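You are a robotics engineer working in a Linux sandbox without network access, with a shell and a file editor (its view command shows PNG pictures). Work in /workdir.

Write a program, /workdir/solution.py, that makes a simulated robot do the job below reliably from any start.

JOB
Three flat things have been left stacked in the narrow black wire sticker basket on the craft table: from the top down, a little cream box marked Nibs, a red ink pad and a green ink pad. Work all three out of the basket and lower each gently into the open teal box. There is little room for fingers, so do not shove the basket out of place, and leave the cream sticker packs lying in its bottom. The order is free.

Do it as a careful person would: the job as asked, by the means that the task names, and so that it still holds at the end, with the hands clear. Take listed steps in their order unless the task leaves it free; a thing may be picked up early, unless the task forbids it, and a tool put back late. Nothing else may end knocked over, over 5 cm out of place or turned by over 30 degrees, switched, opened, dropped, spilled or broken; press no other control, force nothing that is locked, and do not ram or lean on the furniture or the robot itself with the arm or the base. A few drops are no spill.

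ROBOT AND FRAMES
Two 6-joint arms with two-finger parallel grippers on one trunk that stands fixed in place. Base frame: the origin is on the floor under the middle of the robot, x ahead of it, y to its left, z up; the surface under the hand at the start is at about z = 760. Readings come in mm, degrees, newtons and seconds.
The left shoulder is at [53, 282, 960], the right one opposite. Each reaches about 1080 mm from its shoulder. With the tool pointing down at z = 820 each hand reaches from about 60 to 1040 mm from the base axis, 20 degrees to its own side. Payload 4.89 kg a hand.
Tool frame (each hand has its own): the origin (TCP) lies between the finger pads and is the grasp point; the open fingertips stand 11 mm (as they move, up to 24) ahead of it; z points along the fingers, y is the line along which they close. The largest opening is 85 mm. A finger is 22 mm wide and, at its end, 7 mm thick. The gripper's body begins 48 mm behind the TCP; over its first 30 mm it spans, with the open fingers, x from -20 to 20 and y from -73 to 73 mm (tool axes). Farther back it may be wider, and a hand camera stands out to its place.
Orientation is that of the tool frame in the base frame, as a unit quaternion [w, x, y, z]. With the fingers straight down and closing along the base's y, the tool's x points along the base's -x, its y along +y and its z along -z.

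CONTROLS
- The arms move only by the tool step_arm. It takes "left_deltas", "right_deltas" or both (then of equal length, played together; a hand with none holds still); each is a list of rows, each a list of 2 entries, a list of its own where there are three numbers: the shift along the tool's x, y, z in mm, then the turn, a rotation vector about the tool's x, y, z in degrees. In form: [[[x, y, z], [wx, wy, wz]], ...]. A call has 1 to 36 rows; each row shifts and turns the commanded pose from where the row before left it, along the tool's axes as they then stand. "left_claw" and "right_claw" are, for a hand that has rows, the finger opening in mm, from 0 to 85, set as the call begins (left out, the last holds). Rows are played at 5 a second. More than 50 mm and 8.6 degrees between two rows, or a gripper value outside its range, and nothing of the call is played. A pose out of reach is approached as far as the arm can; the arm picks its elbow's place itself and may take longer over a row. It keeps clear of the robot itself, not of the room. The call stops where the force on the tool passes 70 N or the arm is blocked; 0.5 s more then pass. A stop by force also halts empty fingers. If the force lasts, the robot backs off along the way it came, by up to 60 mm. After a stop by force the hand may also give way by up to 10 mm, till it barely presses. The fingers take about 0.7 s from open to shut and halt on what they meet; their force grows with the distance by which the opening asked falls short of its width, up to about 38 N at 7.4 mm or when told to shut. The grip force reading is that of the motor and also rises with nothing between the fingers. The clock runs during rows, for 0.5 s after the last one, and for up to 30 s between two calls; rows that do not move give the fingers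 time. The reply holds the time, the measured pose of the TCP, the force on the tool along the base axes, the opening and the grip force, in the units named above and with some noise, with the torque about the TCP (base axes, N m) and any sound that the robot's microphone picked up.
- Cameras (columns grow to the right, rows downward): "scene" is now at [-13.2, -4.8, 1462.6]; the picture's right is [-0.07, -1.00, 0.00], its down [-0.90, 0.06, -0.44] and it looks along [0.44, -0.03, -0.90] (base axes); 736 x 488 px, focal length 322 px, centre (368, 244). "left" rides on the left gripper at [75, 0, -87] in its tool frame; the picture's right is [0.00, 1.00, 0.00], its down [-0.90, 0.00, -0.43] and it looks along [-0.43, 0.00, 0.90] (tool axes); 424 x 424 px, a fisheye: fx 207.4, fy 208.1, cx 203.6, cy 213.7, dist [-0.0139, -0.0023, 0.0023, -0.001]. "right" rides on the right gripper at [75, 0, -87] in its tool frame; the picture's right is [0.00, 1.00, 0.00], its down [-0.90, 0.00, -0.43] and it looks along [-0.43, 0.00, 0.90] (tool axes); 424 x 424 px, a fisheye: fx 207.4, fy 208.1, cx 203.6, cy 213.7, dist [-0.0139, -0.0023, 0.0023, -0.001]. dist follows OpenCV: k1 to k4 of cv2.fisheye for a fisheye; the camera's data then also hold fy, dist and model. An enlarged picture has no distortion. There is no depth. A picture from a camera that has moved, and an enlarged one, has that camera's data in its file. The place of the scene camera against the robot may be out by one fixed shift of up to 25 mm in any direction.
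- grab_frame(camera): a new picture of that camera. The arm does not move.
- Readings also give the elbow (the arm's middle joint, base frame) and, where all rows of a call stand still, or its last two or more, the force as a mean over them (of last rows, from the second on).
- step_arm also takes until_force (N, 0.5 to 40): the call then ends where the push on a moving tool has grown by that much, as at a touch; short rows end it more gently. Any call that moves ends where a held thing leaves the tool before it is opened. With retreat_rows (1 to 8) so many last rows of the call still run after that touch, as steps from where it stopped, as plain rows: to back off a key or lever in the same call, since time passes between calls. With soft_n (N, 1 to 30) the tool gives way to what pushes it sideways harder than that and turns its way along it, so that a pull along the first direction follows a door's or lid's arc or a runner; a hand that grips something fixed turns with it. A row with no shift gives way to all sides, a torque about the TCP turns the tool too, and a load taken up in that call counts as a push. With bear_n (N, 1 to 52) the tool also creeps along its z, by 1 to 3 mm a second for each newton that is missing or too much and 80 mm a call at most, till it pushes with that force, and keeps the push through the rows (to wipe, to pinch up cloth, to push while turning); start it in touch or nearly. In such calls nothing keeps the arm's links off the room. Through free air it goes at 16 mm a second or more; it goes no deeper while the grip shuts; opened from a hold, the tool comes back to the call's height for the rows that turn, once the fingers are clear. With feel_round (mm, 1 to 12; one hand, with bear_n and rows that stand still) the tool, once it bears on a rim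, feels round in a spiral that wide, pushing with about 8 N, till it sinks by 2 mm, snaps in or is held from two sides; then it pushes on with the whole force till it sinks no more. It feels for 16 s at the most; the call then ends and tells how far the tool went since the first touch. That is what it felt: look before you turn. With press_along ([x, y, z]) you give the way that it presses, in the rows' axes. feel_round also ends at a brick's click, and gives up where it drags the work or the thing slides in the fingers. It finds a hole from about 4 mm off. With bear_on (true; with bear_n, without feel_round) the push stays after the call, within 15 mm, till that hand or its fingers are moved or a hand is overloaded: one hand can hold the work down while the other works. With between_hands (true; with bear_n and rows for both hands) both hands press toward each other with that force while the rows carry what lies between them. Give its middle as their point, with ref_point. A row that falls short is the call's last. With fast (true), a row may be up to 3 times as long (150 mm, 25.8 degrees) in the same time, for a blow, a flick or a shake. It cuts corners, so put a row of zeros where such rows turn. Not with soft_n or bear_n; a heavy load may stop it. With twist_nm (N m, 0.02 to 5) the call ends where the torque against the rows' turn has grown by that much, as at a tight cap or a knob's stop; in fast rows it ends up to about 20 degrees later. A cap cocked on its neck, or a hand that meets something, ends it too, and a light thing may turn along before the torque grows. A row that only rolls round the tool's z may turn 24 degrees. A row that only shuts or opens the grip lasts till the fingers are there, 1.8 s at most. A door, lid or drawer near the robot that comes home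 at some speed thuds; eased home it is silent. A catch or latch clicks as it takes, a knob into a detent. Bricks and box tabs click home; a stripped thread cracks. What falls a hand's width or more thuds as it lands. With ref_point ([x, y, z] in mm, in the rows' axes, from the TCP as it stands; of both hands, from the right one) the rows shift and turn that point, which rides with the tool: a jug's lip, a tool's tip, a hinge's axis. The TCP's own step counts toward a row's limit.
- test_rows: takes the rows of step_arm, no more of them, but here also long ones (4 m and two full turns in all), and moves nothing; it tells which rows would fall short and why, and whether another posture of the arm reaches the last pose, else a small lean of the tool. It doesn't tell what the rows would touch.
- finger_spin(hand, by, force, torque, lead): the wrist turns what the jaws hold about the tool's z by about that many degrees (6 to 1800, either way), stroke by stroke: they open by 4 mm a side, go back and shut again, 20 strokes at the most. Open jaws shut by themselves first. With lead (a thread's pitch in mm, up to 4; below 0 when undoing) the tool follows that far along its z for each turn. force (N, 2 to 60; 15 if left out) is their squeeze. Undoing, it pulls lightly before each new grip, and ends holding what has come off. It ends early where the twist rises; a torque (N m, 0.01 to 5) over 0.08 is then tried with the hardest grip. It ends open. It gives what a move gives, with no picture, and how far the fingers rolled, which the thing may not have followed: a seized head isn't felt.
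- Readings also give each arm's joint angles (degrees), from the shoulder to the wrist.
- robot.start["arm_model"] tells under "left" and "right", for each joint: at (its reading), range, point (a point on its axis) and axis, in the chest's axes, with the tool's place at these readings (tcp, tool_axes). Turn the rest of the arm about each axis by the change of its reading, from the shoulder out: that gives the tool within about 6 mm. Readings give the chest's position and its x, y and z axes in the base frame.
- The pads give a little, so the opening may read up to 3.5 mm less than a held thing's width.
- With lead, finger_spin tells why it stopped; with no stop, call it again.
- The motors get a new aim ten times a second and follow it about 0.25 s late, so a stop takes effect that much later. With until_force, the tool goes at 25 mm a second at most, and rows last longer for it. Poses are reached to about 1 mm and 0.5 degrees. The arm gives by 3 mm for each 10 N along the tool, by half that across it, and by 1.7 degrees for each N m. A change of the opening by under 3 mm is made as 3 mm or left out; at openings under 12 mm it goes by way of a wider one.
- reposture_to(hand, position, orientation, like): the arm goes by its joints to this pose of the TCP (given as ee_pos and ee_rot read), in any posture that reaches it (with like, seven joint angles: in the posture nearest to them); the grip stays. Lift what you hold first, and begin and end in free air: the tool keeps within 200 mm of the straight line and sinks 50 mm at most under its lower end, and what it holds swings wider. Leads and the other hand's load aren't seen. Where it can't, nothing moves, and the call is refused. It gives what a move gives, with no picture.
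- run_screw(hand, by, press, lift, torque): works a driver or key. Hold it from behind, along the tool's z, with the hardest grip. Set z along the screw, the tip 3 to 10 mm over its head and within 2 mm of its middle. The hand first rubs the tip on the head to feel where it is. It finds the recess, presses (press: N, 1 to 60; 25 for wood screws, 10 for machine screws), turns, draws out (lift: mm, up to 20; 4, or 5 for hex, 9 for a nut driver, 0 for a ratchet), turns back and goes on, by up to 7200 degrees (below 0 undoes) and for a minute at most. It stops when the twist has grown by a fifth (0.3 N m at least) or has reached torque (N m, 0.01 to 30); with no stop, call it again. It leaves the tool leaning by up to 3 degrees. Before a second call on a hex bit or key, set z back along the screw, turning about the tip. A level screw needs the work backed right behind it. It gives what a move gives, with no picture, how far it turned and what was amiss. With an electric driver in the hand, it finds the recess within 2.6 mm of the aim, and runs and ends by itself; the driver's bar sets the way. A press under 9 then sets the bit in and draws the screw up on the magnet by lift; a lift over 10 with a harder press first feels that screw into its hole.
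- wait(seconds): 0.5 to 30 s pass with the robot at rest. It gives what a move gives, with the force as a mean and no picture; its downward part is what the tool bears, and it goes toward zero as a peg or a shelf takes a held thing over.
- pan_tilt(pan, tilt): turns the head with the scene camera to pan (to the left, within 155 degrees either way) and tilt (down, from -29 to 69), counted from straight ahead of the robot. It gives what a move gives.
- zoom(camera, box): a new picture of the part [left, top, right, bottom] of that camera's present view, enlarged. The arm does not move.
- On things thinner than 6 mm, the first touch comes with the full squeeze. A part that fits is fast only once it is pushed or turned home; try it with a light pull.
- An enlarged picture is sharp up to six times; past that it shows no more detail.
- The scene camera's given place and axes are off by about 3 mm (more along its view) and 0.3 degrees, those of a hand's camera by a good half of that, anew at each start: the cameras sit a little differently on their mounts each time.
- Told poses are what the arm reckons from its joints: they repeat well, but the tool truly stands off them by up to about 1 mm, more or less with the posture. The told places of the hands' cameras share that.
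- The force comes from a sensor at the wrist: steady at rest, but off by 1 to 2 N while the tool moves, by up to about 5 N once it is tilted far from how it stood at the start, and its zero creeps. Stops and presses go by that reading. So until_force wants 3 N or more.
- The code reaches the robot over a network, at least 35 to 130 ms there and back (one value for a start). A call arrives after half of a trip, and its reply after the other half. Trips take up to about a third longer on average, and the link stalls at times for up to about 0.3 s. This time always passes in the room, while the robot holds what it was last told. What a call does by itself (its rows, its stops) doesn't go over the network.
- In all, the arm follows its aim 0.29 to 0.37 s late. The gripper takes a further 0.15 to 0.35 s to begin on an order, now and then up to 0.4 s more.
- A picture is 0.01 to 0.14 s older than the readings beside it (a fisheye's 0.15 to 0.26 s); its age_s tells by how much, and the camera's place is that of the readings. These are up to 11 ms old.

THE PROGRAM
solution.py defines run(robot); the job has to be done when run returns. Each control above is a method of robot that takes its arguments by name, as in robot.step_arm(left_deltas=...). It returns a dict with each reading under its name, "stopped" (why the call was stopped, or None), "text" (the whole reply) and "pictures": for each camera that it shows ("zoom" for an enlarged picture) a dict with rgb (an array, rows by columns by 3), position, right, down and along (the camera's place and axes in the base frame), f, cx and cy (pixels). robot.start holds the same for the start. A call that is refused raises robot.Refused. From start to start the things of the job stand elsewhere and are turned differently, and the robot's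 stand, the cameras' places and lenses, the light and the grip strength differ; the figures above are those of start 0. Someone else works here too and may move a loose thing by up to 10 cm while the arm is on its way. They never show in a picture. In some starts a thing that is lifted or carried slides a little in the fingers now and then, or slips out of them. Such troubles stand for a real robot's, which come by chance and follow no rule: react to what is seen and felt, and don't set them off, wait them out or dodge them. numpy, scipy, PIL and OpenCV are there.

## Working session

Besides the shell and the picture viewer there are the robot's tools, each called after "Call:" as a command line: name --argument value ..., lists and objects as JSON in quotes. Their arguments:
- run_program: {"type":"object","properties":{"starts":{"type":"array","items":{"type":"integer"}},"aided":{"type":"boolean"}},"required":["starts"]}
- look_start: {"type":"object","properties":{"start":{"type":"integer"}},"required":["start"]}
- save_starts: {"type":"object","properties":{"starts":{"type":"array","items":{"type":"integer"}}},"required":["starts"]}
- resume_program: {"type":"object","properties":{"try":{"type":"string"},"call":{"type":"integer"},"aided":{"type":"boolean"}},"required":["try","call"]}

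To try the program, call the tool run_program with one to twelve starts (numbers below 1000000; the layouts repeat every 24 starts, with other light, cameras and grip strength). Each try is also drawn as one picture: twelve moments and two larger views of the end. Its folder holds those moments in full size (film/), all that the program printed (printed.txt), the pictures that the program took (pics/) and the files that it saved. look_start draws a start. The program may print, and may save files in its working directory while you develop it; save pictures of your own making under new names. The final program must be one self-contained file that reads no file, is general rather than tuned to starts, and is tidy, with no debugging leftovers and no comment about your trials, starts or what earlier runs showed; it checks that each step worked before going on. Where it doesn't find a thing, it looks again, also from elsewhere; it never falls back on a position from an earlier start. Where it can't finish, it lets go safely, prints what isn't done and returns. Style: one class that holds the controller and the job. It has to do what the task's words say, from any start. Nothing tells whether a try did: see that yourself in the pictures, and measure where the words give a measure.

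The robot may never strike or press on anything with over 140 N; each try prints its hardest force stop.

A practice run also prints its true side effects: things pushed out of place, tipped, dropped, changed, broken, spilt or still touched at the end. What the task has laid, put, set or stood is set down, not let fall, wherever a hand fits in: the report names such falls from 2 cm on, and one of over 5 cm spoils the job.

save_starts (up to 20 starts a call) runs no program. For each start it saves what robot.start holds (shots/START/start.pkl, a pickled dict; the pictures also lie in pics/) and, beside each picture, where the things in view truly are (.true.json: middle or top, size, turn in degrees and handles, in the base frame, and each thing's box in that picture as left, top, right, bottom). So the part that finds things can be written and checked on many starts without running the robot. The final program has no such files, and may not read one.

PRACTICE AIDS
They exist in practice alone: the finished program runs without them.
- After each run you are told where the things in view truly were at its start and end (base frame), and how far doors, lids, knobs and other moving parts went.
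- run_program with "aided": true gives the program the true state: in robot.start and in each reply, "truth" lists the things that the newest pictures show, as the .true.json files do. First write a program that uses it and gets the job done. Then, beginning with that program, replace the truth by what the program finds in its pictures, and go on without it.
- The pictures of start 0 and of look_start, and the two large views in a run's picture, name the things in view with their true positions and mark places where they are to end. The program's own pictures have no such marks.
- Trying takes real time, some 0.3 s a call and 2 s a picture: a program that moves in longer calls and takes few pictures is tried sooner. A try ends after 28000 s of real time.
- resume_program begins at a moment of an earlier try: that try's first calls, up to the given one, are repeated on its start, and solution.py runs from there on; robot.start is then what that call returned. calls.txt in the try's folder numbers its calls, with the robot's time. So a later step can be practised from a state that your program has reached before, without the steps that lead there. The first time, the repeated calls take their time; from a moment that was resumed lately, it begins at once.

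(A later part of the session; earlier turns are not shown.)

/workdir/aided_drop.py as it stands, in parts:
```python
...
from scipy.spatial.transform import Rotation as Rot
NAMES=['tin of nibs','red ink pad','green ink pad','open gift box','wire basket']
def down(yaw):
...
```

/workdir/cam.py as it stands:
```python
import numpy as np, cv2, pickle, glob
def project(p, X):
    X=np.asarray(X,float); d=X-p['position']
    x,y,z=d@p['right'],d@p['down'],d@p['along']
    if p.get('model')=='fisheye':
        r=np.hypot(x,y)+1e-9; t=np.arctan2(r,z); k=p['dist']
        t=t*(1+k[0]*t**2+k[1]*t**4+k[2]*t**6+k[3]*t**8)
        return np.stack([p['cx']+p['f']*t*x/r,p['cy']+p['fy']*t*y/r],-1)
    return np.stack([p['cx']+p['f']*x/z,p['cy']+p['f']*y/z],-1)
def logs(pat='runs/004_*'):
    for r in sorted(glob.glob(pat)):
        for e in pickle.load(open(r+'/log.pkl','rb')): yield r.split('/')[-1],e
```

View /tmp/m.png

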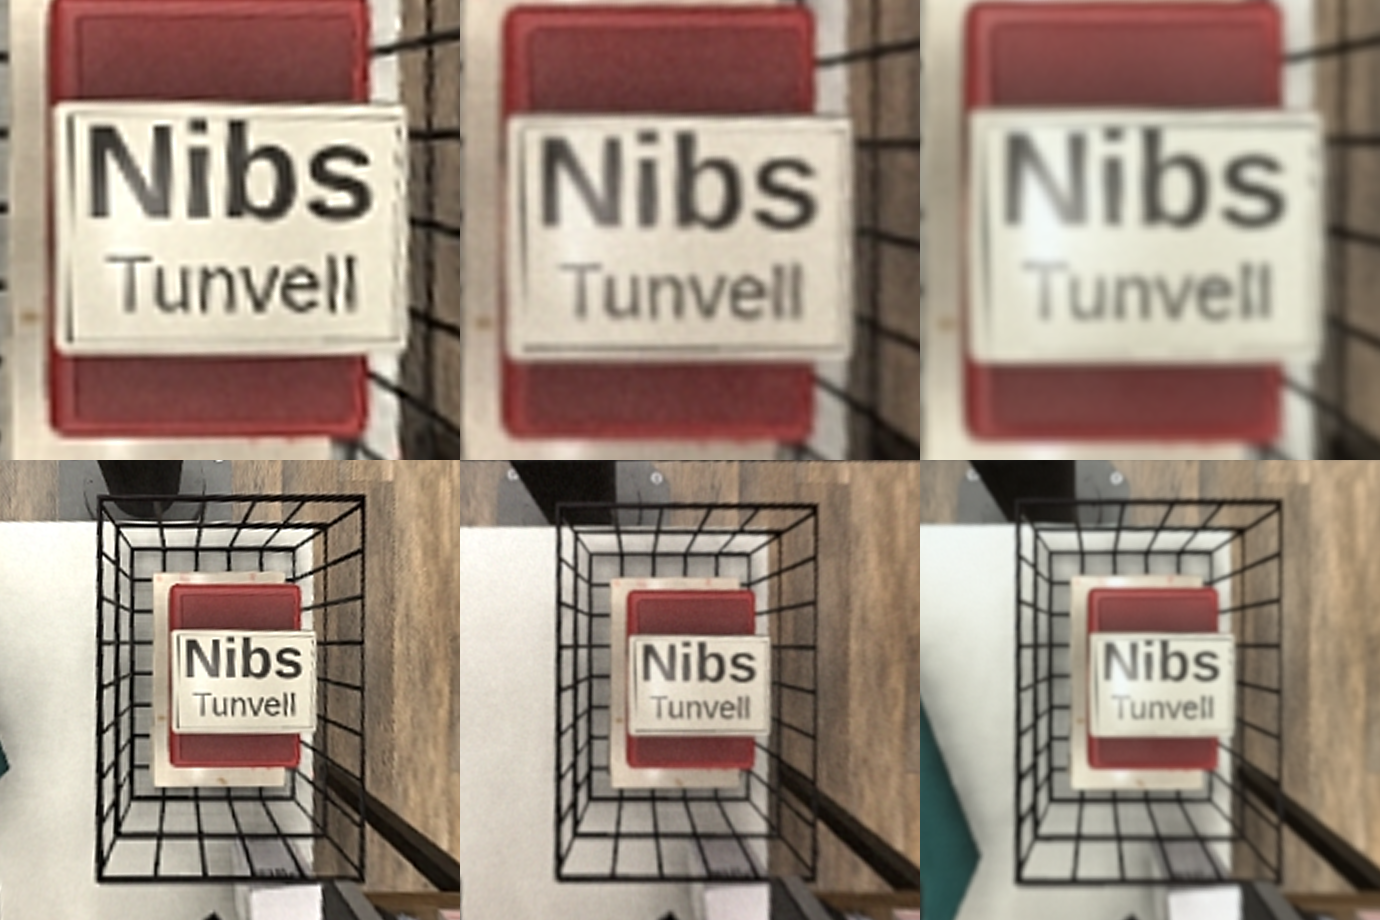

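```bash
cd /workdir; cat > mklabel.py <<'E'
import json,cv2,numpy as np
from cam import *
p={k:np.array(v) for k,v in json.load(open('runs/008_start2/pics/050_zoom.json')).items()}
im=cv2.imread('runs/008_start2/pics/050_zoom.png')
def view(cx,cy,z,yaw,hx,hy,step):
    a=np.radians(yaw); u=np.array([np.cos(a),np.sin(a),0]); v=np.array([np.sin(a),-np.cos(a),0])
    gx=np.arange(-hx+step/2,hx,step); gy=np.arange(-hy+step/2,hy,step)
    P=np.array([cx,cy,z])+gx[None,:,None]*u+gy[:,None,None]*v
    uv=project(p,P).astype(np.float32)
    return cv2.remap(im,uv[...,0],uv[...,1],cv2.INTER_CUBIC)
if __name__=='__main__':
    V=view(462,-132,780,80,45,35,0.1)
    cv2.rectangle(V,(100,100),(800,600),(0,0,255),1)
    cv2.imwrite('/tmp/m.png',V)
E
python mklabel.py
```

```text
(no output)
```

View /tmp/m.png

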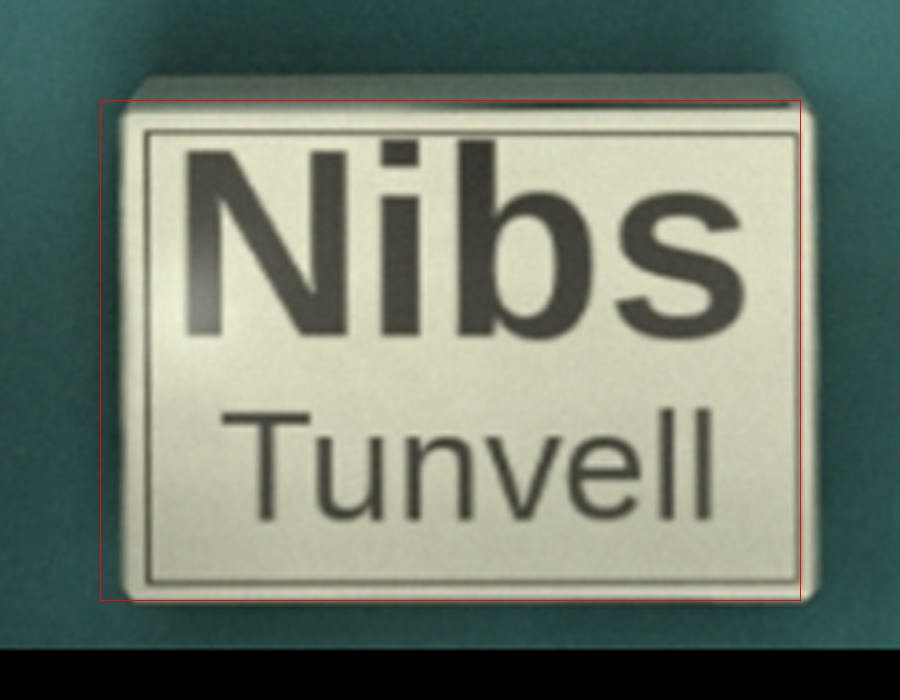

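```bash
cd /workdir; python - <<'E'
from mklabel import *
V=view(462,-132,780,80,45,35,0.1)
M=cv2.getRotationMatrix2D((470,356),0.2,1); V=cv2.warpAffine(V,M,(900,700))
g=cv2.cvtColor(V,cv2.COLOR_BGR2GRAY).astype(np.float32)
bg=cv2.morphologyEx(g,cv2.MORPH_CLOSE,np.ones((81,81),np.uint8))
ink=np.clip((1-g/bg-0.06)/0.45,0,1)
c=ink[356-220:356+220,470-310:470+310]
s=cv2.resize(c,(31,22),interpolation=cv2.INTER_AREA)
for r in s: print('    "'+''.join(' .+#'[int(round(v*3))] for v in r)+'",')
E
```

```text
    " ...    .  ## .#+              ",
    " +##   +#. ++ .#+              ",
    " +##+  +#.    .#+ ..     ..    ",
    " +###  +#. ## .##+##+  .####.  ",
    " +#.#+ +#. ## .##. +#. #+  ++  ",
    " +# +#.+#. ## .##  .#+ ##+.    ",
    " +#  #++#. ##  #+  .#+ .####+  ",
    " +#  .###. ##  ##  .#+    .##  ",
    " +#   ###. ##  ##. +#. #+  +#  ",
    " .+   .##. ##  ##+##+  +####.  ",
    "                  ..     ..    ",
    "                               ",
    "                               ",
    "                         . .   ",
    "   .+#..                 +.+   ",
    "     +  + + +++.+. +.+++ +.+   ",
    "     +  + +.+  +.+ +++.# +.+   ",
    "     +  + +.+  + ++.+... +.+   ",
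    "     +  +.+.+  + ++ .+.+ +.+   ",
    "     .   .            .        ",
    "                               ",
    "                               ",<stdin>:6: RuntimeWarning: invalid value encountered in divide
```

```bash
cd /workdir; cat > vis.py <<'E'
from collections import namedtuple
import cv2
import numpy as np
from scipy.optimize import minimize
from scipy.spatial.transform import Rotation

Block = namedtuple("Block", "centre axes size")
NIBS, RED, GREEN, BOX, BASKET = "Nibs box", "red ink pad", "green ink pad", "teal box", "wire basket"
SIZE = {NIBS: (50, 70, 16), RED: (100, 72, 15), GREEN: (100, 72, 15), BOX: (170, 170, 80), BASKET: (192, 132, 70)}
HUE = {RED: (358, 14, 0.28), GREEN: (138, 24, 0.14), BOX: (186, 19, 0.22)}
LABEL = (
    " ...    .  ## .#+              ",
    " +##   +#. ++ .#+              ",
    " +##+  +#.    .#+ ..     ..    ",
    " +###  +#. ## .##+##+  .####.  ",
    " +#.#+ +#. ## .##. +#. #+  ++  ",
    " +# +#.+#. ## .##  .#+ ##+.    ",
    " +#  #++#. ##  #+  .#+ .####+  ",
    " +#  .###. ##  ##  .#+    .##  ",
    " +#   ###. ##  ##. +#. #+  +#  ",
    " .+   .##. ##  ##+##+  +####.  ",
    "                  ..     ..    ",
    "                               ",
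    "                               ",
    "                         . .   ",
    "   .+#..                 +.+   ",
    "     +  + + +++.+. +.+++ +.+   ",
    "     +  + +.+  +.+ +++.# +.+   ",
    "     +  + +.+  + ++.+... +.+   ",
    "     +  +.+.+  + ++ .+.+ +.+   ",
    "     .   .            .        ",
    "                               ",
    "                               ",
)

class V:
    @staticmethod
    def turn(yaw):
        return Rotation.from_euler("z", yaw, degrees=True).as_matrix()

    @staticmethod
    def project(pic, points):
        d = points - pic["position"]
        x, y, z = d @ pic["right"], d @ pic["down"], d @ pic["along"]
        if pic.get("model") == "fisheye":
            r = np.hypot(x, y) + 1e-9
            t = np.arctan2(r, z)
            scale = t * np.polyval([*pic["dist"][::-1], 1], t * t) / r
        else:
            scale = 1 / np.maximum(z, 1e-3)
        return pic["cx"] + pic["f"] * x * scale, pic["cy"] + pic.get("fy", pic["f"]) * y * scale

    def sample(self, pic, image, points):
        u, v = (np.atleast_2d(c).astype(np.float32) for c in self.project(pic, points))
        return cv2.remap(image, u, v, cv2.INTER_LINEAR)

    @staticmethod
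    def evidence(pic, name):
        if name not in pic:
            rgb = pic["rgb"].astype(np.float32)
            top, low = rgb.max(2), rgb.min(2)
            if name in HUE:
                white = rgb[(top > np.percentile(top, 75)) & (top < 252) & (low > 0.8 * top)]
                if len(white) > 100:
                    rgb *= white.mean() / np.median(white, axis=0)
                hue, sat, val = cv2.split(cv2.cvtColor(cv2.GaussianBlur(rgb, (0, 0), 0.6), cv2.COLOR_RGB2HSV))
                mid, spread, least = HUE[name]
                found = (np.abs((hue - mid + 180) % 360 - 180) < spread) & (sat > least) & (sat * val > 9)
                pic[name] = found.astype(np.float32)
            else:
                paper = cv2.morphologyEx(top, cv2.MORPH_CLOSE, np.ones((15, 15), np.uint8))
                pic[name] = (paper - top) / (paper + 20)
        return pic[name]

    @staticmethod
    def probe(name, block, eye, gap):
        half = np.asarray(block.size) / 2
        if name == NIBS:
            ink = np.array([[" .+#".index(c) for c in row] for row in LABEL], np.float32)
            ink = cv2.GaussianBlur(ink, (0, 0), gap / 4)
            at = 2.0 * (np.indices(ink.shape).reshape(2, -1).T - (np.array(ink.shape) - 1) / 2)
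            weights = ink.ravel() - ink.mean()
            return np.c_[at, np.full(len(at), half[2])], weights / np.abs(weights).sum() * 2
        eye = block.axes.T @ (eye - block.centre)
        points, outward = [], []
        for k, i, j in ((0, 1, 2), (1, 0, 2), (2, 0, 1)):
            for a, b in ((1, 1), (-1, 1), (1, -1), (-1, -1)):
                if name == BASKET:
                    shows = k < 2 and b > 0
                else:
                    shows = (a * eye[i] > half[i]) != (b * eye[j] > half[j])
                if shows:
                    edge = np.zeros((int(half[k] / 1.5), 3))
                    edge[:, k], edge[:, i], edge[:, j] = np.linspace(-0.88, 0.88, len(edge)) * half[k], a * half[i], b * half[j]
                    normal = np.cross(np.eye(3)[k], edge[0] - eye)
                    normal *= np.sign(normal @ edge[0]) / np.linalg.norm(normal)
                    points.append(edge)
                    outward.append(np.tile(normal, (len(edge), 1)))
        points, outward = np.vstack(points), np.vstack(outward) * gap
        if name == BASKET:
            return np.vstack([points, points - 2 * outward, points + 2 * outward]), np.repeat([1, -0.5, -0.5], len(points)) / len(points)
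        return np.vstack([points - outward, points + outward]), np.repeat([1.0, -1.0], len(points)) / len(points)

    def search(self, pic, name, around, reach, tops):
        size = np.array(SIZE[name], float)
        cell, gap, yaws = {NIBS: (2, 4, range(0, 360, 10)), BOX: (4, 8, range(0, 90, 6)), BASKET: (2.5, 2.5, range(0, 180, 3))}.get(name, (2.5, 5, range(0, 180, 9)))
        margin = int((np.hypot(*size[:2]) / 2 + 2 * gap) / cell) + 2
        n = int(reach / cell) + margin
        grid = np.moveaxis(np.indices((2 * n + 1, 2 * n + 1)) - n, 0, -1) * cell + np.asarray(around)[:2]
        points, weights = self.probe(name, Block(np.zeros(3), np.eye(3), size), np.array([0, 0, 1e4]), gap)
        stencils = []
        for yaw in yaws:
            stencil = np.zeros((2 * margin + 1, 2 * margin + 1), np.float32)
            at = np.rint((points @ self.turn(yaw).T)[:, :2] / cell).astype(int) + margin
            np.add.at(stencil, tuple(at.T), weights)
            stencils.append(stencil)
        best = -np.inf, None
        for top in tops:
            plan = self.sample(pic, self.evidence(pic, name), np.dstack([grid, np.full(grid.shape[:2], top)]))
            plan = cv2.GaussianBlur(plan, (0, 0), gap / cell / 2)
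            for yaw, stencil in zip(yaws, stencils):
                _, score, _, (col, row) = cv2.minMaxLoc(cv2.matchTemplate(plan, stencil, cv2.TM_CCORR))
                if score > best[0]:
                    best = score, Block(np.append(grid[row + margin, col + margin], top - size[2] / 2), self.turn(yaw), size)
        return best

    def scorer(self, pics, name, block, pixels):
        parts = []
        for pic in pics:
            gap = pixels * np.linalg.norm(pic["position"] - block.centre) / pic["f"]
            image = cv2.GaussianBlur(self.evidence(pic, name), (0, 0), pixels / 2)
            parts.append((pic, image, *self.probe(name, block, pic["position"], gap)))
        def scores(block):
            out = []
            for pic, image, points, weights in parts:
                seen = self.sample(pic, image, points @ block.axes.T + block.centre)[0]
                score = seen @ weights
                if name == NIBS:
                    score /= np.linalg.norm(seen - seen.mean()) * np.linalg.norm(weights) + 1e-6
                out.append(score)
            return np.array(out)
        return scores

    def refine(self, pics, name, block, free=(0, 1, 2, 5), levels=(6, 3, 1.5)):
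        def moved(block, x):
            step = np.zeros(6)
            step[list(free)] = x
            return Block(block.centre + step[:3], Rotation.from_rotvec(step[3:], degrees=True).as_matrix() @ block.axes, block.size)
        for pixels in levels:
            scores = self.scorer(pics, name, block, pixels)
            simplex = np.vstack([np.zeros(len(free)), pixels * np.eye(len(free))])
            fit = minimize(lambda x: -scores(moved(block, x)).sum(), simplex[0], method="Nelder-Mead",
                           options={"initial_simplex": simplex, "xatol": 0.1, "fatol": 1e-3})
            block = moved(block, fit.x)
        return scores(block), block
E
cat > t1.py <<'E'
from vis import *; from cam import logs
import time,pickle,json,sys
v=V(); TN={NIBS:'tin of nibs',RED:'red ink pad',GREEN:'green ink pad',BOX:'open gift box',BASKET:'wire basket'}
def err(b,t,name):
    yaw=np.degrees(np.arctan2(b.axes[1,0],b.axes[0,0]))
    return np.round(b.centre-t['centre'],1), round((yaw-t['yaw']+45)%90-45,1)
if __name__=='__main__':
  import glob
  for r in sorted(glob.glob('runs/004_*')):
    L={e['tag']:e for e in pickle.load(open(r+'/log.pkl','rb'))}
    s=r[-7:]
    for i,name in enumerate([NIBS,RED,GREEN,BASKET,BOX]):
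        a,b=(L.get(f'lookA{i%3}'),L.get(f'lookB{i%3}')) if name!=BOX else (L['survey'],L.get('placed0') or L['survey'])
        t=a['T'][TN[name]]; t0=time.time()
        tops={BASKET:[829],BOX:[840]}.get(name,range(775,850,15))
        sc,blk=v.search(a['pic'],name,np.array(t['centre'])+[20,-30,0],100,tops); t1=time.time()
        s2,blk=v.refine([a['pic'],b['pic']],name,blk,levels=(3,1.5) if name in(NIBS,BASKET) else (6,3,1.5))
        print(s,name[:5],'%.2f'%sc,np.round(s2,2),*err(blk,t,name),'%.2f %.2f'%(t1-t0,time.time()-t1))
E
python t1.py
```

```text
_start1 Nibs  0.31 [0.42 0.18] [47.  59.2 18.7] -37.9 0.07 0.04
_start1 red i 0.93 [0.8  0.67] [ 1.2  3.6 -4.8] 0.1 0.05 0.04
_start1 green 0.92 [0.83 0.85] [ 2.1  4.5 -6.1] 0.3 0.04 0.04
_start1 wire  0.23 [0.43 0.34] [1.2 3.6 2.2] 0.1 0.07 0.02
_start1 teal  0.90 [0.85 0.82] [1.  2.8 0.4] 0.2 0.03 0.04
start10 Nibs  0.32 [0.42 0.24] [34.2 41.  19.2] -31.9 0.05 0.04
start10 red i 0.89 [0.74 0.77] [  2.7  -0.2 -10.1] 0.0 0.04 0.03
start10 green 0.91 [0.8  0.62] [  1.6   0.7 -10.7] 0.0 0.04 0.04
start10 wire  0.27 [0.33 0.27] [ 1.4 -0.2 -2.1] -0.1 0.07 0.03
start10 teal  0.85 [0.66 0.79] [ 1.3 -1.2 -5.4] -0.2 0.03 0.04
start11 Nibs  0.34 [0.48 0.38] [109.  -86.3 -74.1] 0.2 0.06 0.03
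start11 red i 0.93 [0.8  0.81] [-1.7  2.2 -5. ] 0.0 0.04 0.03
start11 green 0.93 [0.7  0.73] [-1.9  1.9 -5.8] -0.0 0.04 0.03
start11 wire  0.24 [0.25 0.15] [28.5 30.5  0.4] 0.0 0.07 0.03
start11 teal  0.90 [0.62 0.77] [-2.7 -0.   2.1] 0.1 0.03 0.04
_start2 Nibs  0.33 [0.39 0.18] [50.1 62.1 20.5] -42.4 0.06 0.03
_start2 red i 0.92 [0.85 0.66] [-0.4  2.2 -5.8] 0.2 0.04 0.03
_start2 green 0.89 [0.75 0.62] [ 0.2  1.9 -7.9] 0.0 0.04 0.03
_start2 wire  0.21 [0.22 0.14] [30.3 31.5  0.2] -0.1 0.07 0.03
_start2 teal  0.87 [0.66 0.82] [-0.1  1.5 -1.8] 0.2 0.03 0.04
start24 Nibs  0.31 [0.44 0.11] [48.9 60.9  4.7] -38.1 0.06 0.04
start24 red i 0.89 [0.77 0.8 ] [-1.7 -0.8 -7.6] -0.0 0.04 0.03
start24 green 0.87 [0.78 0.63] [ -2.3  -0.5 -10.3] 0.2 0.04 0.03
start24 wire  0.28 [0.35 0.28] [-2.7 -2.  -0.8] -0.1 0.07 0.02
start24 teal  0.76 [0.64 0.82] [-2.7 -1.9 -3. ] -0.0 0.03 0.04
_start3 Nibs  0.33 [0.42 0.19] [50.8 60.1 14.3] -36.5 0.06 0.03
_start3 red i 0.91 [0.75 0.8 ] [ 2.5  0.5 -6.5] 0.2 0.04 0.03
_start3 green 0.88 [0.76 0.65] [ 2.5  1.  -7.9] 0.3 0.04 0.03
_start3 wire  0.27 [0.41 0.33] [1.6 0.2 0.4] 0.1 0.07 0.02
_start3 teal  0.82 [0.63 0.82] [ 2.4 -0.5 -0.7] 0.4 0.03 0.04
_start4 Nibs  0.33 [0.45 0.29] [108.9 -83.4 -55.2] 0.6 0.06 0.03
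_start4 red i 0.91 [0.84 0.83] [ 0.9  1.2 -8.6] 0.0 0.04 0.04
_start4 green 0.87 [0.84 0.8 ] [  0.6   0.9 -10.7] -0.0 0.04 0.04
_start4 wire  0.40 [0.47 0.36] [-0.1  0.6 -1.4] -0.1 0.07 0.02
_start4 teal  0.88 [0.74 0.75] [-0.3 -1.3 -2.3] -0.6 0.03 0.04
_start5 Nibs  0.32 [0.42 0.17] [47.9 58.1 14.8] -35.3 0.06 0.03
_start5 red i 0.89 [0.75 0.76] [ 0.5  0.9 -7.8] 0.1 0.04 0.04
_start5 green 0.88 [0.78 0.78] [ 0.5  1.2 -9.4] 0.2 0.04 0.04
_start5 wire  0.34 [0.4  0.31] [-0.4  0.6 -0.8] -0.0 0.07 0.03
_start5 teal  0.92 [0.65 0.75] [-1.1 -0.8 -1.7] -0.2 0.03 0.04
_start6 Nibs  0.32 [0.43 0.18] [44.  57.  17.2] -36.8 0.06 0.03
_start6 red i 0.93 [0.77 0.75] [-1.1  1.8 -6.7] 0.0 0.04 0.03
_start6 green 0.92 [0.83 0.77] [-0.9  2.1 -8.1] 0.2 0.04 0.03
_start6 wire  0.29 [0.45 0.34] [-1.6  1.2 -0.1] 0.1 0.07 0.02
_start6 teal  0.69 [0.61 0.81] [-1.6 -0.3 -0.7] -0.6 0.03 0.03
_start7 Nibs  0.32 [0.43 0.19] [48.1 55.9 13.5] -36.3 0.06 0.03
_start7 red i 0.90 [0.82 0.64] [  1.6  -0.1 -12.2] 0.0 0.04 0.03
_start7 green 0.93 [0.73 0.55] [  1.4   1.  -13.9] -0.2 0.04 0.03
_start7 wire  0.20 [0.39 0.3 ] [ 2.2 -0.8 -6. ] -0.1 0.07 0.03
_start7 teal  0.73 [0.51 0.77] [ 2.6 -0.3 -7.9] 0.3 0.03 0.04
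_start8 Nibs  0.32 [0.47 0.14] [58.  70.6  8.9] -31.9 0.06 0.03
_start8 red i 0.88 [0.82 0.62] [ -1.   -2.7 -10.9] -0.0 0.04 0.03
_start8 green 0.88 [0.79 0.65] [  0.3  -2.3 -13.9] 0.5 0.04 0.03
_start8 wire  0.30 [0.39 0.31] [-0.1 -2.9 -4.6] 0.1 0.07 0.03
_start8 teal  0.67 [0.59 0.79] [-1.4 -4.9 -6.6] 0.0 0.03 0.04
_start9 Nibs  0.33 [0.44 0.17] [53.3 66.8 12.3] -34.9 0.06 0.03
_start9 red i 0.91 [0.75 0.73] [-0.3  0.9 -9.3] 0.1 0.04 0.03
_start9 green 0.88 [0.73 0.62] [-0.7  2.2 -9.2] 0.1 0.04 0.04
_start9 wire  0.37 [0.48 0.36] [-1.5  0.8 -1.9] 0.0 0.07 0.02
_start9 teal  0.73 [0.79 0.79] [-1.1 -0.7 -3.5] 0.3 0.03 0.04
```

```bash
cd /workdir; python - <<'E'
s=open('vis.py').read()
old=s[s.index("        stencils = []"):s.index("    def scorer")]
new='''        stencils = []
        for yaw in yaws:
            stencil = np.zeros((2, 2 * margin + 1, 2 * margin + 1), np.float32)
            rows, cols = np.rint((points @ self.turn(yaw).T)[:, :2] / cell).astype(int).T + margin
            np.add.at(stencil[0], (rows, cols), weights)
            np.add.at(stencil[1], (rows, cols), 1 / len(weights))
            stencils.append(stencil)
        blur = gap / 2 * pic["f"] / np.linalg.norm(pic["position"] - [*around[:2], np.mean(tops)])
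        image = cv2.GaussianBlur(self.evidence(pic, name), (0, 0), blur * (0.5 if name == NIBS else 1))
        best = -np.inf, None
        for top in tops:
            plan = self.sample(pic, image, np.dstack([grid, np.full(grid.shape[:2], top)]))
            for yaw, (stencil, area) in zip(yaws, stencils):
                scores = cv2.matchTemplate(plan, stencil, cv2.TM_CCORR)
                if name == NIBS:
                    mean, square = (cv2.matchTemplate(p, area, cv2.TM_CCORR) for p in (plan, plan * plan))
                    scores /= np.sqrt(np.abs(square - mean * mean) + 1e-3) * np.linalg.norm(weights) * np.sqrt(len(weights))
                _, score, _, (col, row) = cv2.minMaxLoc(scores)
                if score > best[0]:
                    best = score, Block(np.append(grid[row + margin, col + margin], top - size[2] / 2), self.turn(yaw), size)
        return best

'''
s=s.replace(old,new); open('vis.py','w').write(s)
E
python t1.py | grep -E "Nibs|wire"
```

```text
_start1 Nibs  0.80 [0.96 0.93] [0.9 3.5 2.6] -0.6 0.14 0.04
_start1 wire  0.19 [0.43 0.34] [1.2 3.6 2.2] 0.1 0.07 0.02
start10 Nibs  0.83 [0.93 0.92] [ 1.5 -0.  -2.3] -0.5 0.14 0.03
start10 wire  0.23 [0.33 0.27] [ 1.4 -0.2 -2.1] -0.1 0.07 0.02
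start11 Nibs  0.80 [0.96 0.94] [-2.1  1.4  0.6] -0.5 0.14 0.03
start11 wire  0.20 [0.25 0.15] [28.5 30.5  0.4] 0.0 0.07 0.03
_start2 Nibs  0.81 [0.95 0.94] [-0.4  1.7  0.8] -0.7 0.14 0.03
_start2 wire  0.20 [0.44 0.34] [-0.4  1.7  0.9] -0.0 0.07 0.03
start24 Nibs  0.82 [0.92 0.91] [-2.2 -1.6 -1.7] -0.4 0.15 0.03
start24 wire  0.25 [0.35 0.28] [-2.7 -2.  -0.8] -0.1 0.07 0.02
_start3 Nibs  0.79 [0.94 0.92] [1.5 0.3 0.3] -0.5 0.14 0.03
_start3 wire  0.25 [0.41 0.33] [1.6 0.2 0.4] 0.1 0.07 0.02
_start4 Nibs  0.82 [0.96 0.93] [-0.2  0.8 -1.1] -0.6 0.14 0.03
_start4 wire  0.35 [0.47 0.36] [-0.1  0.6 -1.4] -0.1 0.07 0.02
_start5 Nibs  0.82 [0.95 0.94] [-0.2  0.9 -1.8] -0.5 0.14 0.03
_start5 wire  0.29 [0.4  0.31] [-0.4  0.6 -0.8] -0.0 0.07 0.02
_start6 Nibs  0.81 [0.94 0.92] [-1.6  1.4 -0.6] -0.5 0.14 0.03
_start6 wire  0.25 [0.45 0.34] [-1.6  1.2 -0.1] 0.1 0.07 0.02
_start7 Nibs  0.81 [0.95 0.94] [ 2.3 -0.6 -6. ] -0.7 0.14 0.03
_start7 wire  0.19 [0.39 0.3 ] [ 2.1 -0.8 -5.9] -0.1 0.07 0.03
_start8 Nibs  0.81 [0.95 0.95] [ 0.2 -2.6 -5.8] -0.4 0.14 0.03
_start8 wire  0.26 [0.39 0.31] [-0.1 -2.9 -4.6] 0.1 0.07 0.02
_start9 Nibs  0.80 [0.96 0.94] [-1.5  0.9 -2.1] -0.6 0.14 0.03
_start9 wire  0.34 [0.48 0.36] [-1.5  0.8 -1.9] 0.0 0.07 0.02
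```

```bash
cd /workdir; python - <<'E'
s=open('vis.py').read()
s=s.replace('''        best = -np.inf, None
''','''        peaks = []
''')
old=s[s.index("                _, score, _, (col, row)"):s.index("    def scorer")]
new='''                for _ in range(3):
                    _, score, _, (col, row) = cv2.minMaxLoc(scores)
                    cv2.circle(scores, (col, row), 5, -1, -1)
                    peaks.append((score, Block(np.append(grid[row + margin, col + margin], top - size[2] / 2), self.turn(yaw), size)))
        chosen = []
        for _, block in sorted(peaks, key=lambda peak: -peak[0]):
            if len(chosen) < count and all(np.linalg.norm((block.centre - other.centre)[:2]) > 12 for other in chosen):
                chosen.append(block)
        return chosen

'''
s=s.replace(old,new).replace("reach, tops):","reach, tops, count=4):"); open('vis.py','w').write(s)
E
cat > t2.py <<'E'
from t1 import *
for k in range(12):
    st=pickle.load(open(f'shots/{k}/start.pkl','rb'))
    import glob
    T={}
    for f in glob.glob(f'shots/{k}/**/*.true.json',recursive=True):
        j=json.load(open(f)); j=j if isinstance(j,list) else j.get('things',j)
        T.update({t['name']:t for t in j})
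    for name in (BASKET,BOX):
        s=f'{k} {name[:4]}'
        for cam in ('scene','left'):
            pic=st['pictures'][cam]; t0=time.time()
            c=v.search(pic,name,(550,0),450,[829 if name==BASKET else 840],6)
            r=sorted([v.refine([pic],name,b,free=(0,1,5),levels=(1.5,1) if name==BASKET else (4,2)) for b in c],key=lambda r:-r[0][0])
            e=err(r[0][1],T[TN[name]],name)
            s+=f' | {cam} {r[0][0][0]:.2f} {r[1][0][0]:.2f} {e[0][:2].round()} {e[1]} {time.time()-t0:.1f}s'
        print(s)
E
python t2.py
```

```text
0 wire | scene 0.21 0.17 [ 3. -9.] 0.6 0.1s | left 0.12 0.11 [-58. 105.] 1.9 0.1s
0 teal | scene 0.76 0.75 [ 4. -6.] -0.8 0.1s | left 0.85 0.85 [-1. -3.] 0.3 0.1s
1 wire | scene 0.29 0.25 [-19.  17.] -0.1 0.1s | left 0.23 0.19 [1. 2.] -0.3 0.1s
1 teal | scene 0.85 0.85 [-20.  19.] 0.3 0.1s | left 0.71 0.71 [1. 2.] -0.0 0.1s
2 wire | scene 0.28 0.23 [-9. 16.] 0.2 0.1s | left 0.21 0.17 [-2.  1.] -0.2 0.1s
2 teal | scene 0.83 0.83 [-9. 18.] 0.6 0.1s | left 0.87 0.87 [-2.  2.] -0.1 0.1s
3 wire | scene 0.28 0.22 [-10.  16.] -0.4 0.1s | left 0.23 0.19 [ 1. -2.] 0.2 0.1s
3 teal | scene 0.82 0.82 [-10.  18.] -0.5 0.1s | left 0.32 0.32 [ 16. 102.] -15.5 0.1sTraceback (most recent call last):
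  File "/workdir/t2.py", line 15, in <module>
    e=err(r[0][1],T[TN[name]],name)
                  ~^^^^^^^^^^
KeyError: 'wire basket'
```

```bash
cd /workdir; sed -i "s/    for name in (BASKET,BOX):/    T=pickle.load(open(f'runs\/004_start{k or 24}\/log.pkl','rb'))[0]['T']\n    for name in (BASKET,BOX):/" t2.py; python t2.py | tail -16
```

```text
4 wire | scene 0.22 0.15 [-9. 15.] -0.5 0.1s | left 0.29 0.24 [ 1. -0.] -0.5 0.1s
4 teal | scene 0.75 0.75 [-11.  13.] -0.8 0.1s | left 0.55 0.54 [-3. -2.] 0.1 0.1s
5 wire | scene 0.23 0.20 [  3. -15.] -0.7 0.1s | left 0.21 0.20 [ 1. -1.] -0.0 0.1s
5 teal | scene 0.78 0.78 [  2. -15.] -0.7 0.1s | left 0.74 0.74 [-0. -2.] 0.4 0.1s
6 wire | scene 0.20 0.15 [ -9. -11.] 0.2 0.1s | left 0.24 0.20 [-4. -1.] 0.3 0.1s
6 teal | scene 0.88 0.88 [-10. -12.] -0.7 0.1s | left 0.86 0.86 [-2. -2.] -0.7 0.1s
7 wire | scene 0.23 0.20 [ 8. 12.] 0.2 0.1s | left 0.18 0.15 [-1. -1.] -0.4 0.1s
7 teal | scene 0.74 0.74 [11. 14.] 1.4 0.1s | left 0.65 0.65 [0. 0.] 0.2 0.1s
8 wire | scene 0.21 0.19 [ -2. -16.] -0.1 0.1s | left 0.21 0.19 [ 8. -2.] -0.1 0.1s
8 teal | scene 0.64 0.64 [  4. -13.] 0.2 0.1s | left 0.42 0.27 [ 0. -5.] 1.2 0.1s
9 wire | scene 0.35 0.25 [-8. -6.] 0.1 0.1s | left 0.33 0.31 [-1.  1.] 0.1 0.1s
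9 teal | scene 0.85 0.85 [-8. -5.] 0.8 0.1s | left 0.76 0.76 [-2.  0.] 0.5 0.1s
10 wire | scene 0.25 0.22 [12. 11.] -0.1 0.1s | left 0.17 0.16 [-0. -0.] -0.0 0.1s
10 teal | scene 0.75 0.75 [12. 12.] -0.6 0.1s | left 0.70 0.70 [ 1. -2.] -1.7 0.1s
11 wire | scene 0.30 0.21 [13. 13.] 0.0 0.1s | left 0.23 0.23 [-2. -3.] -0.7 0.1s
11 teal | scene 0.89 0.89 [14. 13.] 0.6 0.1s | left 0.28 0.25 [ 2. 35.] 1.0 0.1s
```

```bash
cd /workdir; cat > t3.py <<'E'
from t1 import *
import glob
D=[]
for r in sorted(glob.glob('runs/004_*')):
    L={e['tag']:e for e in pickle.load(open(r+'/log.pkl','rb'))}
    a,b=L['lookA0'],L['lookB0']; t=a['T']['wire basket']
    _,blk=v.refine([a['pic'],b['pic']],BASKET,Block(np.array(t['centre'])-[0,0,1],np.eye(3),np.array(SIZE[BASKET])),levels=(3,1.5))
    off=np.array(t['centre'])-[0,0,1]-blk.centre
    for e in L.values(): e['pic']['position']=e['pic']['position']+off
    D.append(L)
for a_,h in [(0,15),(2,15),(2,12),(3,12),(2,9),(3,9),(4,9)]:
  for i,name in ((1,RED),(2,GREEN)):
    E=[]
    for L in D:
        a,b=L[f'lookA{i}'],L[f'lookB{i}']; t=a['T'][TN[name]]
        sc,blk=v.refine([a['pic'],b['pic']],name,Block(np.array(t['centre'],float),np.eye(3),np.array([100-a_,72-a_,h])))
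        E.append([*(blk.centre-t['centre']),*sc])
    print(a_,h,name[:3],np.mean(E,0).round(2),np.std(E,0).round(2))
E
python t3.py
```

```text
0 15 red [ 0.51  0.47 -7.89  0.79  0.74] [0.69 0.38 0.48 0.04 0.07]
0 15 gre [ 0.53  0.9  -9.48  0.78  0.69] [0.43 0.43 0.68 0.04 0.09]
2 15 red [-0.18  0.19 -4.9   0.83  0.79] [0.23 0.36 0.44 0.03 0.02]
2 15 gre [-0.    0.61 -6.33  0.81  0.76] [0.36 0.39 0.74 0.03 0.05]
2 12 red [-0.4   0.16 -3.33  0.83  0.81] [0.22 0.36 0.45 0.02 0.02]
2 12 gre [-0.15  0.58 -4.74  0.81  0.79] [0.3  0.39 0.71 0.03 0.04]
3 12 red [-0.93  0.03 -1.72  0.81  0.79] [0.22 0.37 0.57 0.03 0.03]
3 12 gre [-0.65  0.42 -2.66  0.81  0.78] [0.26 0.43 1.04 0.02 0.03]
2 9 red [-0.65  0.14 -1.73  0.83  0.83] [0.23 0.36 0.46 0.02 0.02]
2 9 gre [-0.36  0.56 -3.13  0.81  0.81] [0.28 0.4  0.71 0.03 0.03]
3 9 red [-1.16  0.01 -0.15  0.8   0.8 ] [0.24 0.39 0.52 0.03 0.04]
3 9 gre [-0.86  0.39 -1.13  0.8   0.8 ] [0.29 0.42 1.05 0.03 0.04]
4 9 red [-1.7  -0.16  1.54  0.74  0.75] [0.25 0.41 0.88 0.05 0.05]
4 9 gre [-1.34  0.23  1.25  0.77  0.76] [0.3  0.38 1.23 0.05 0.05]
```

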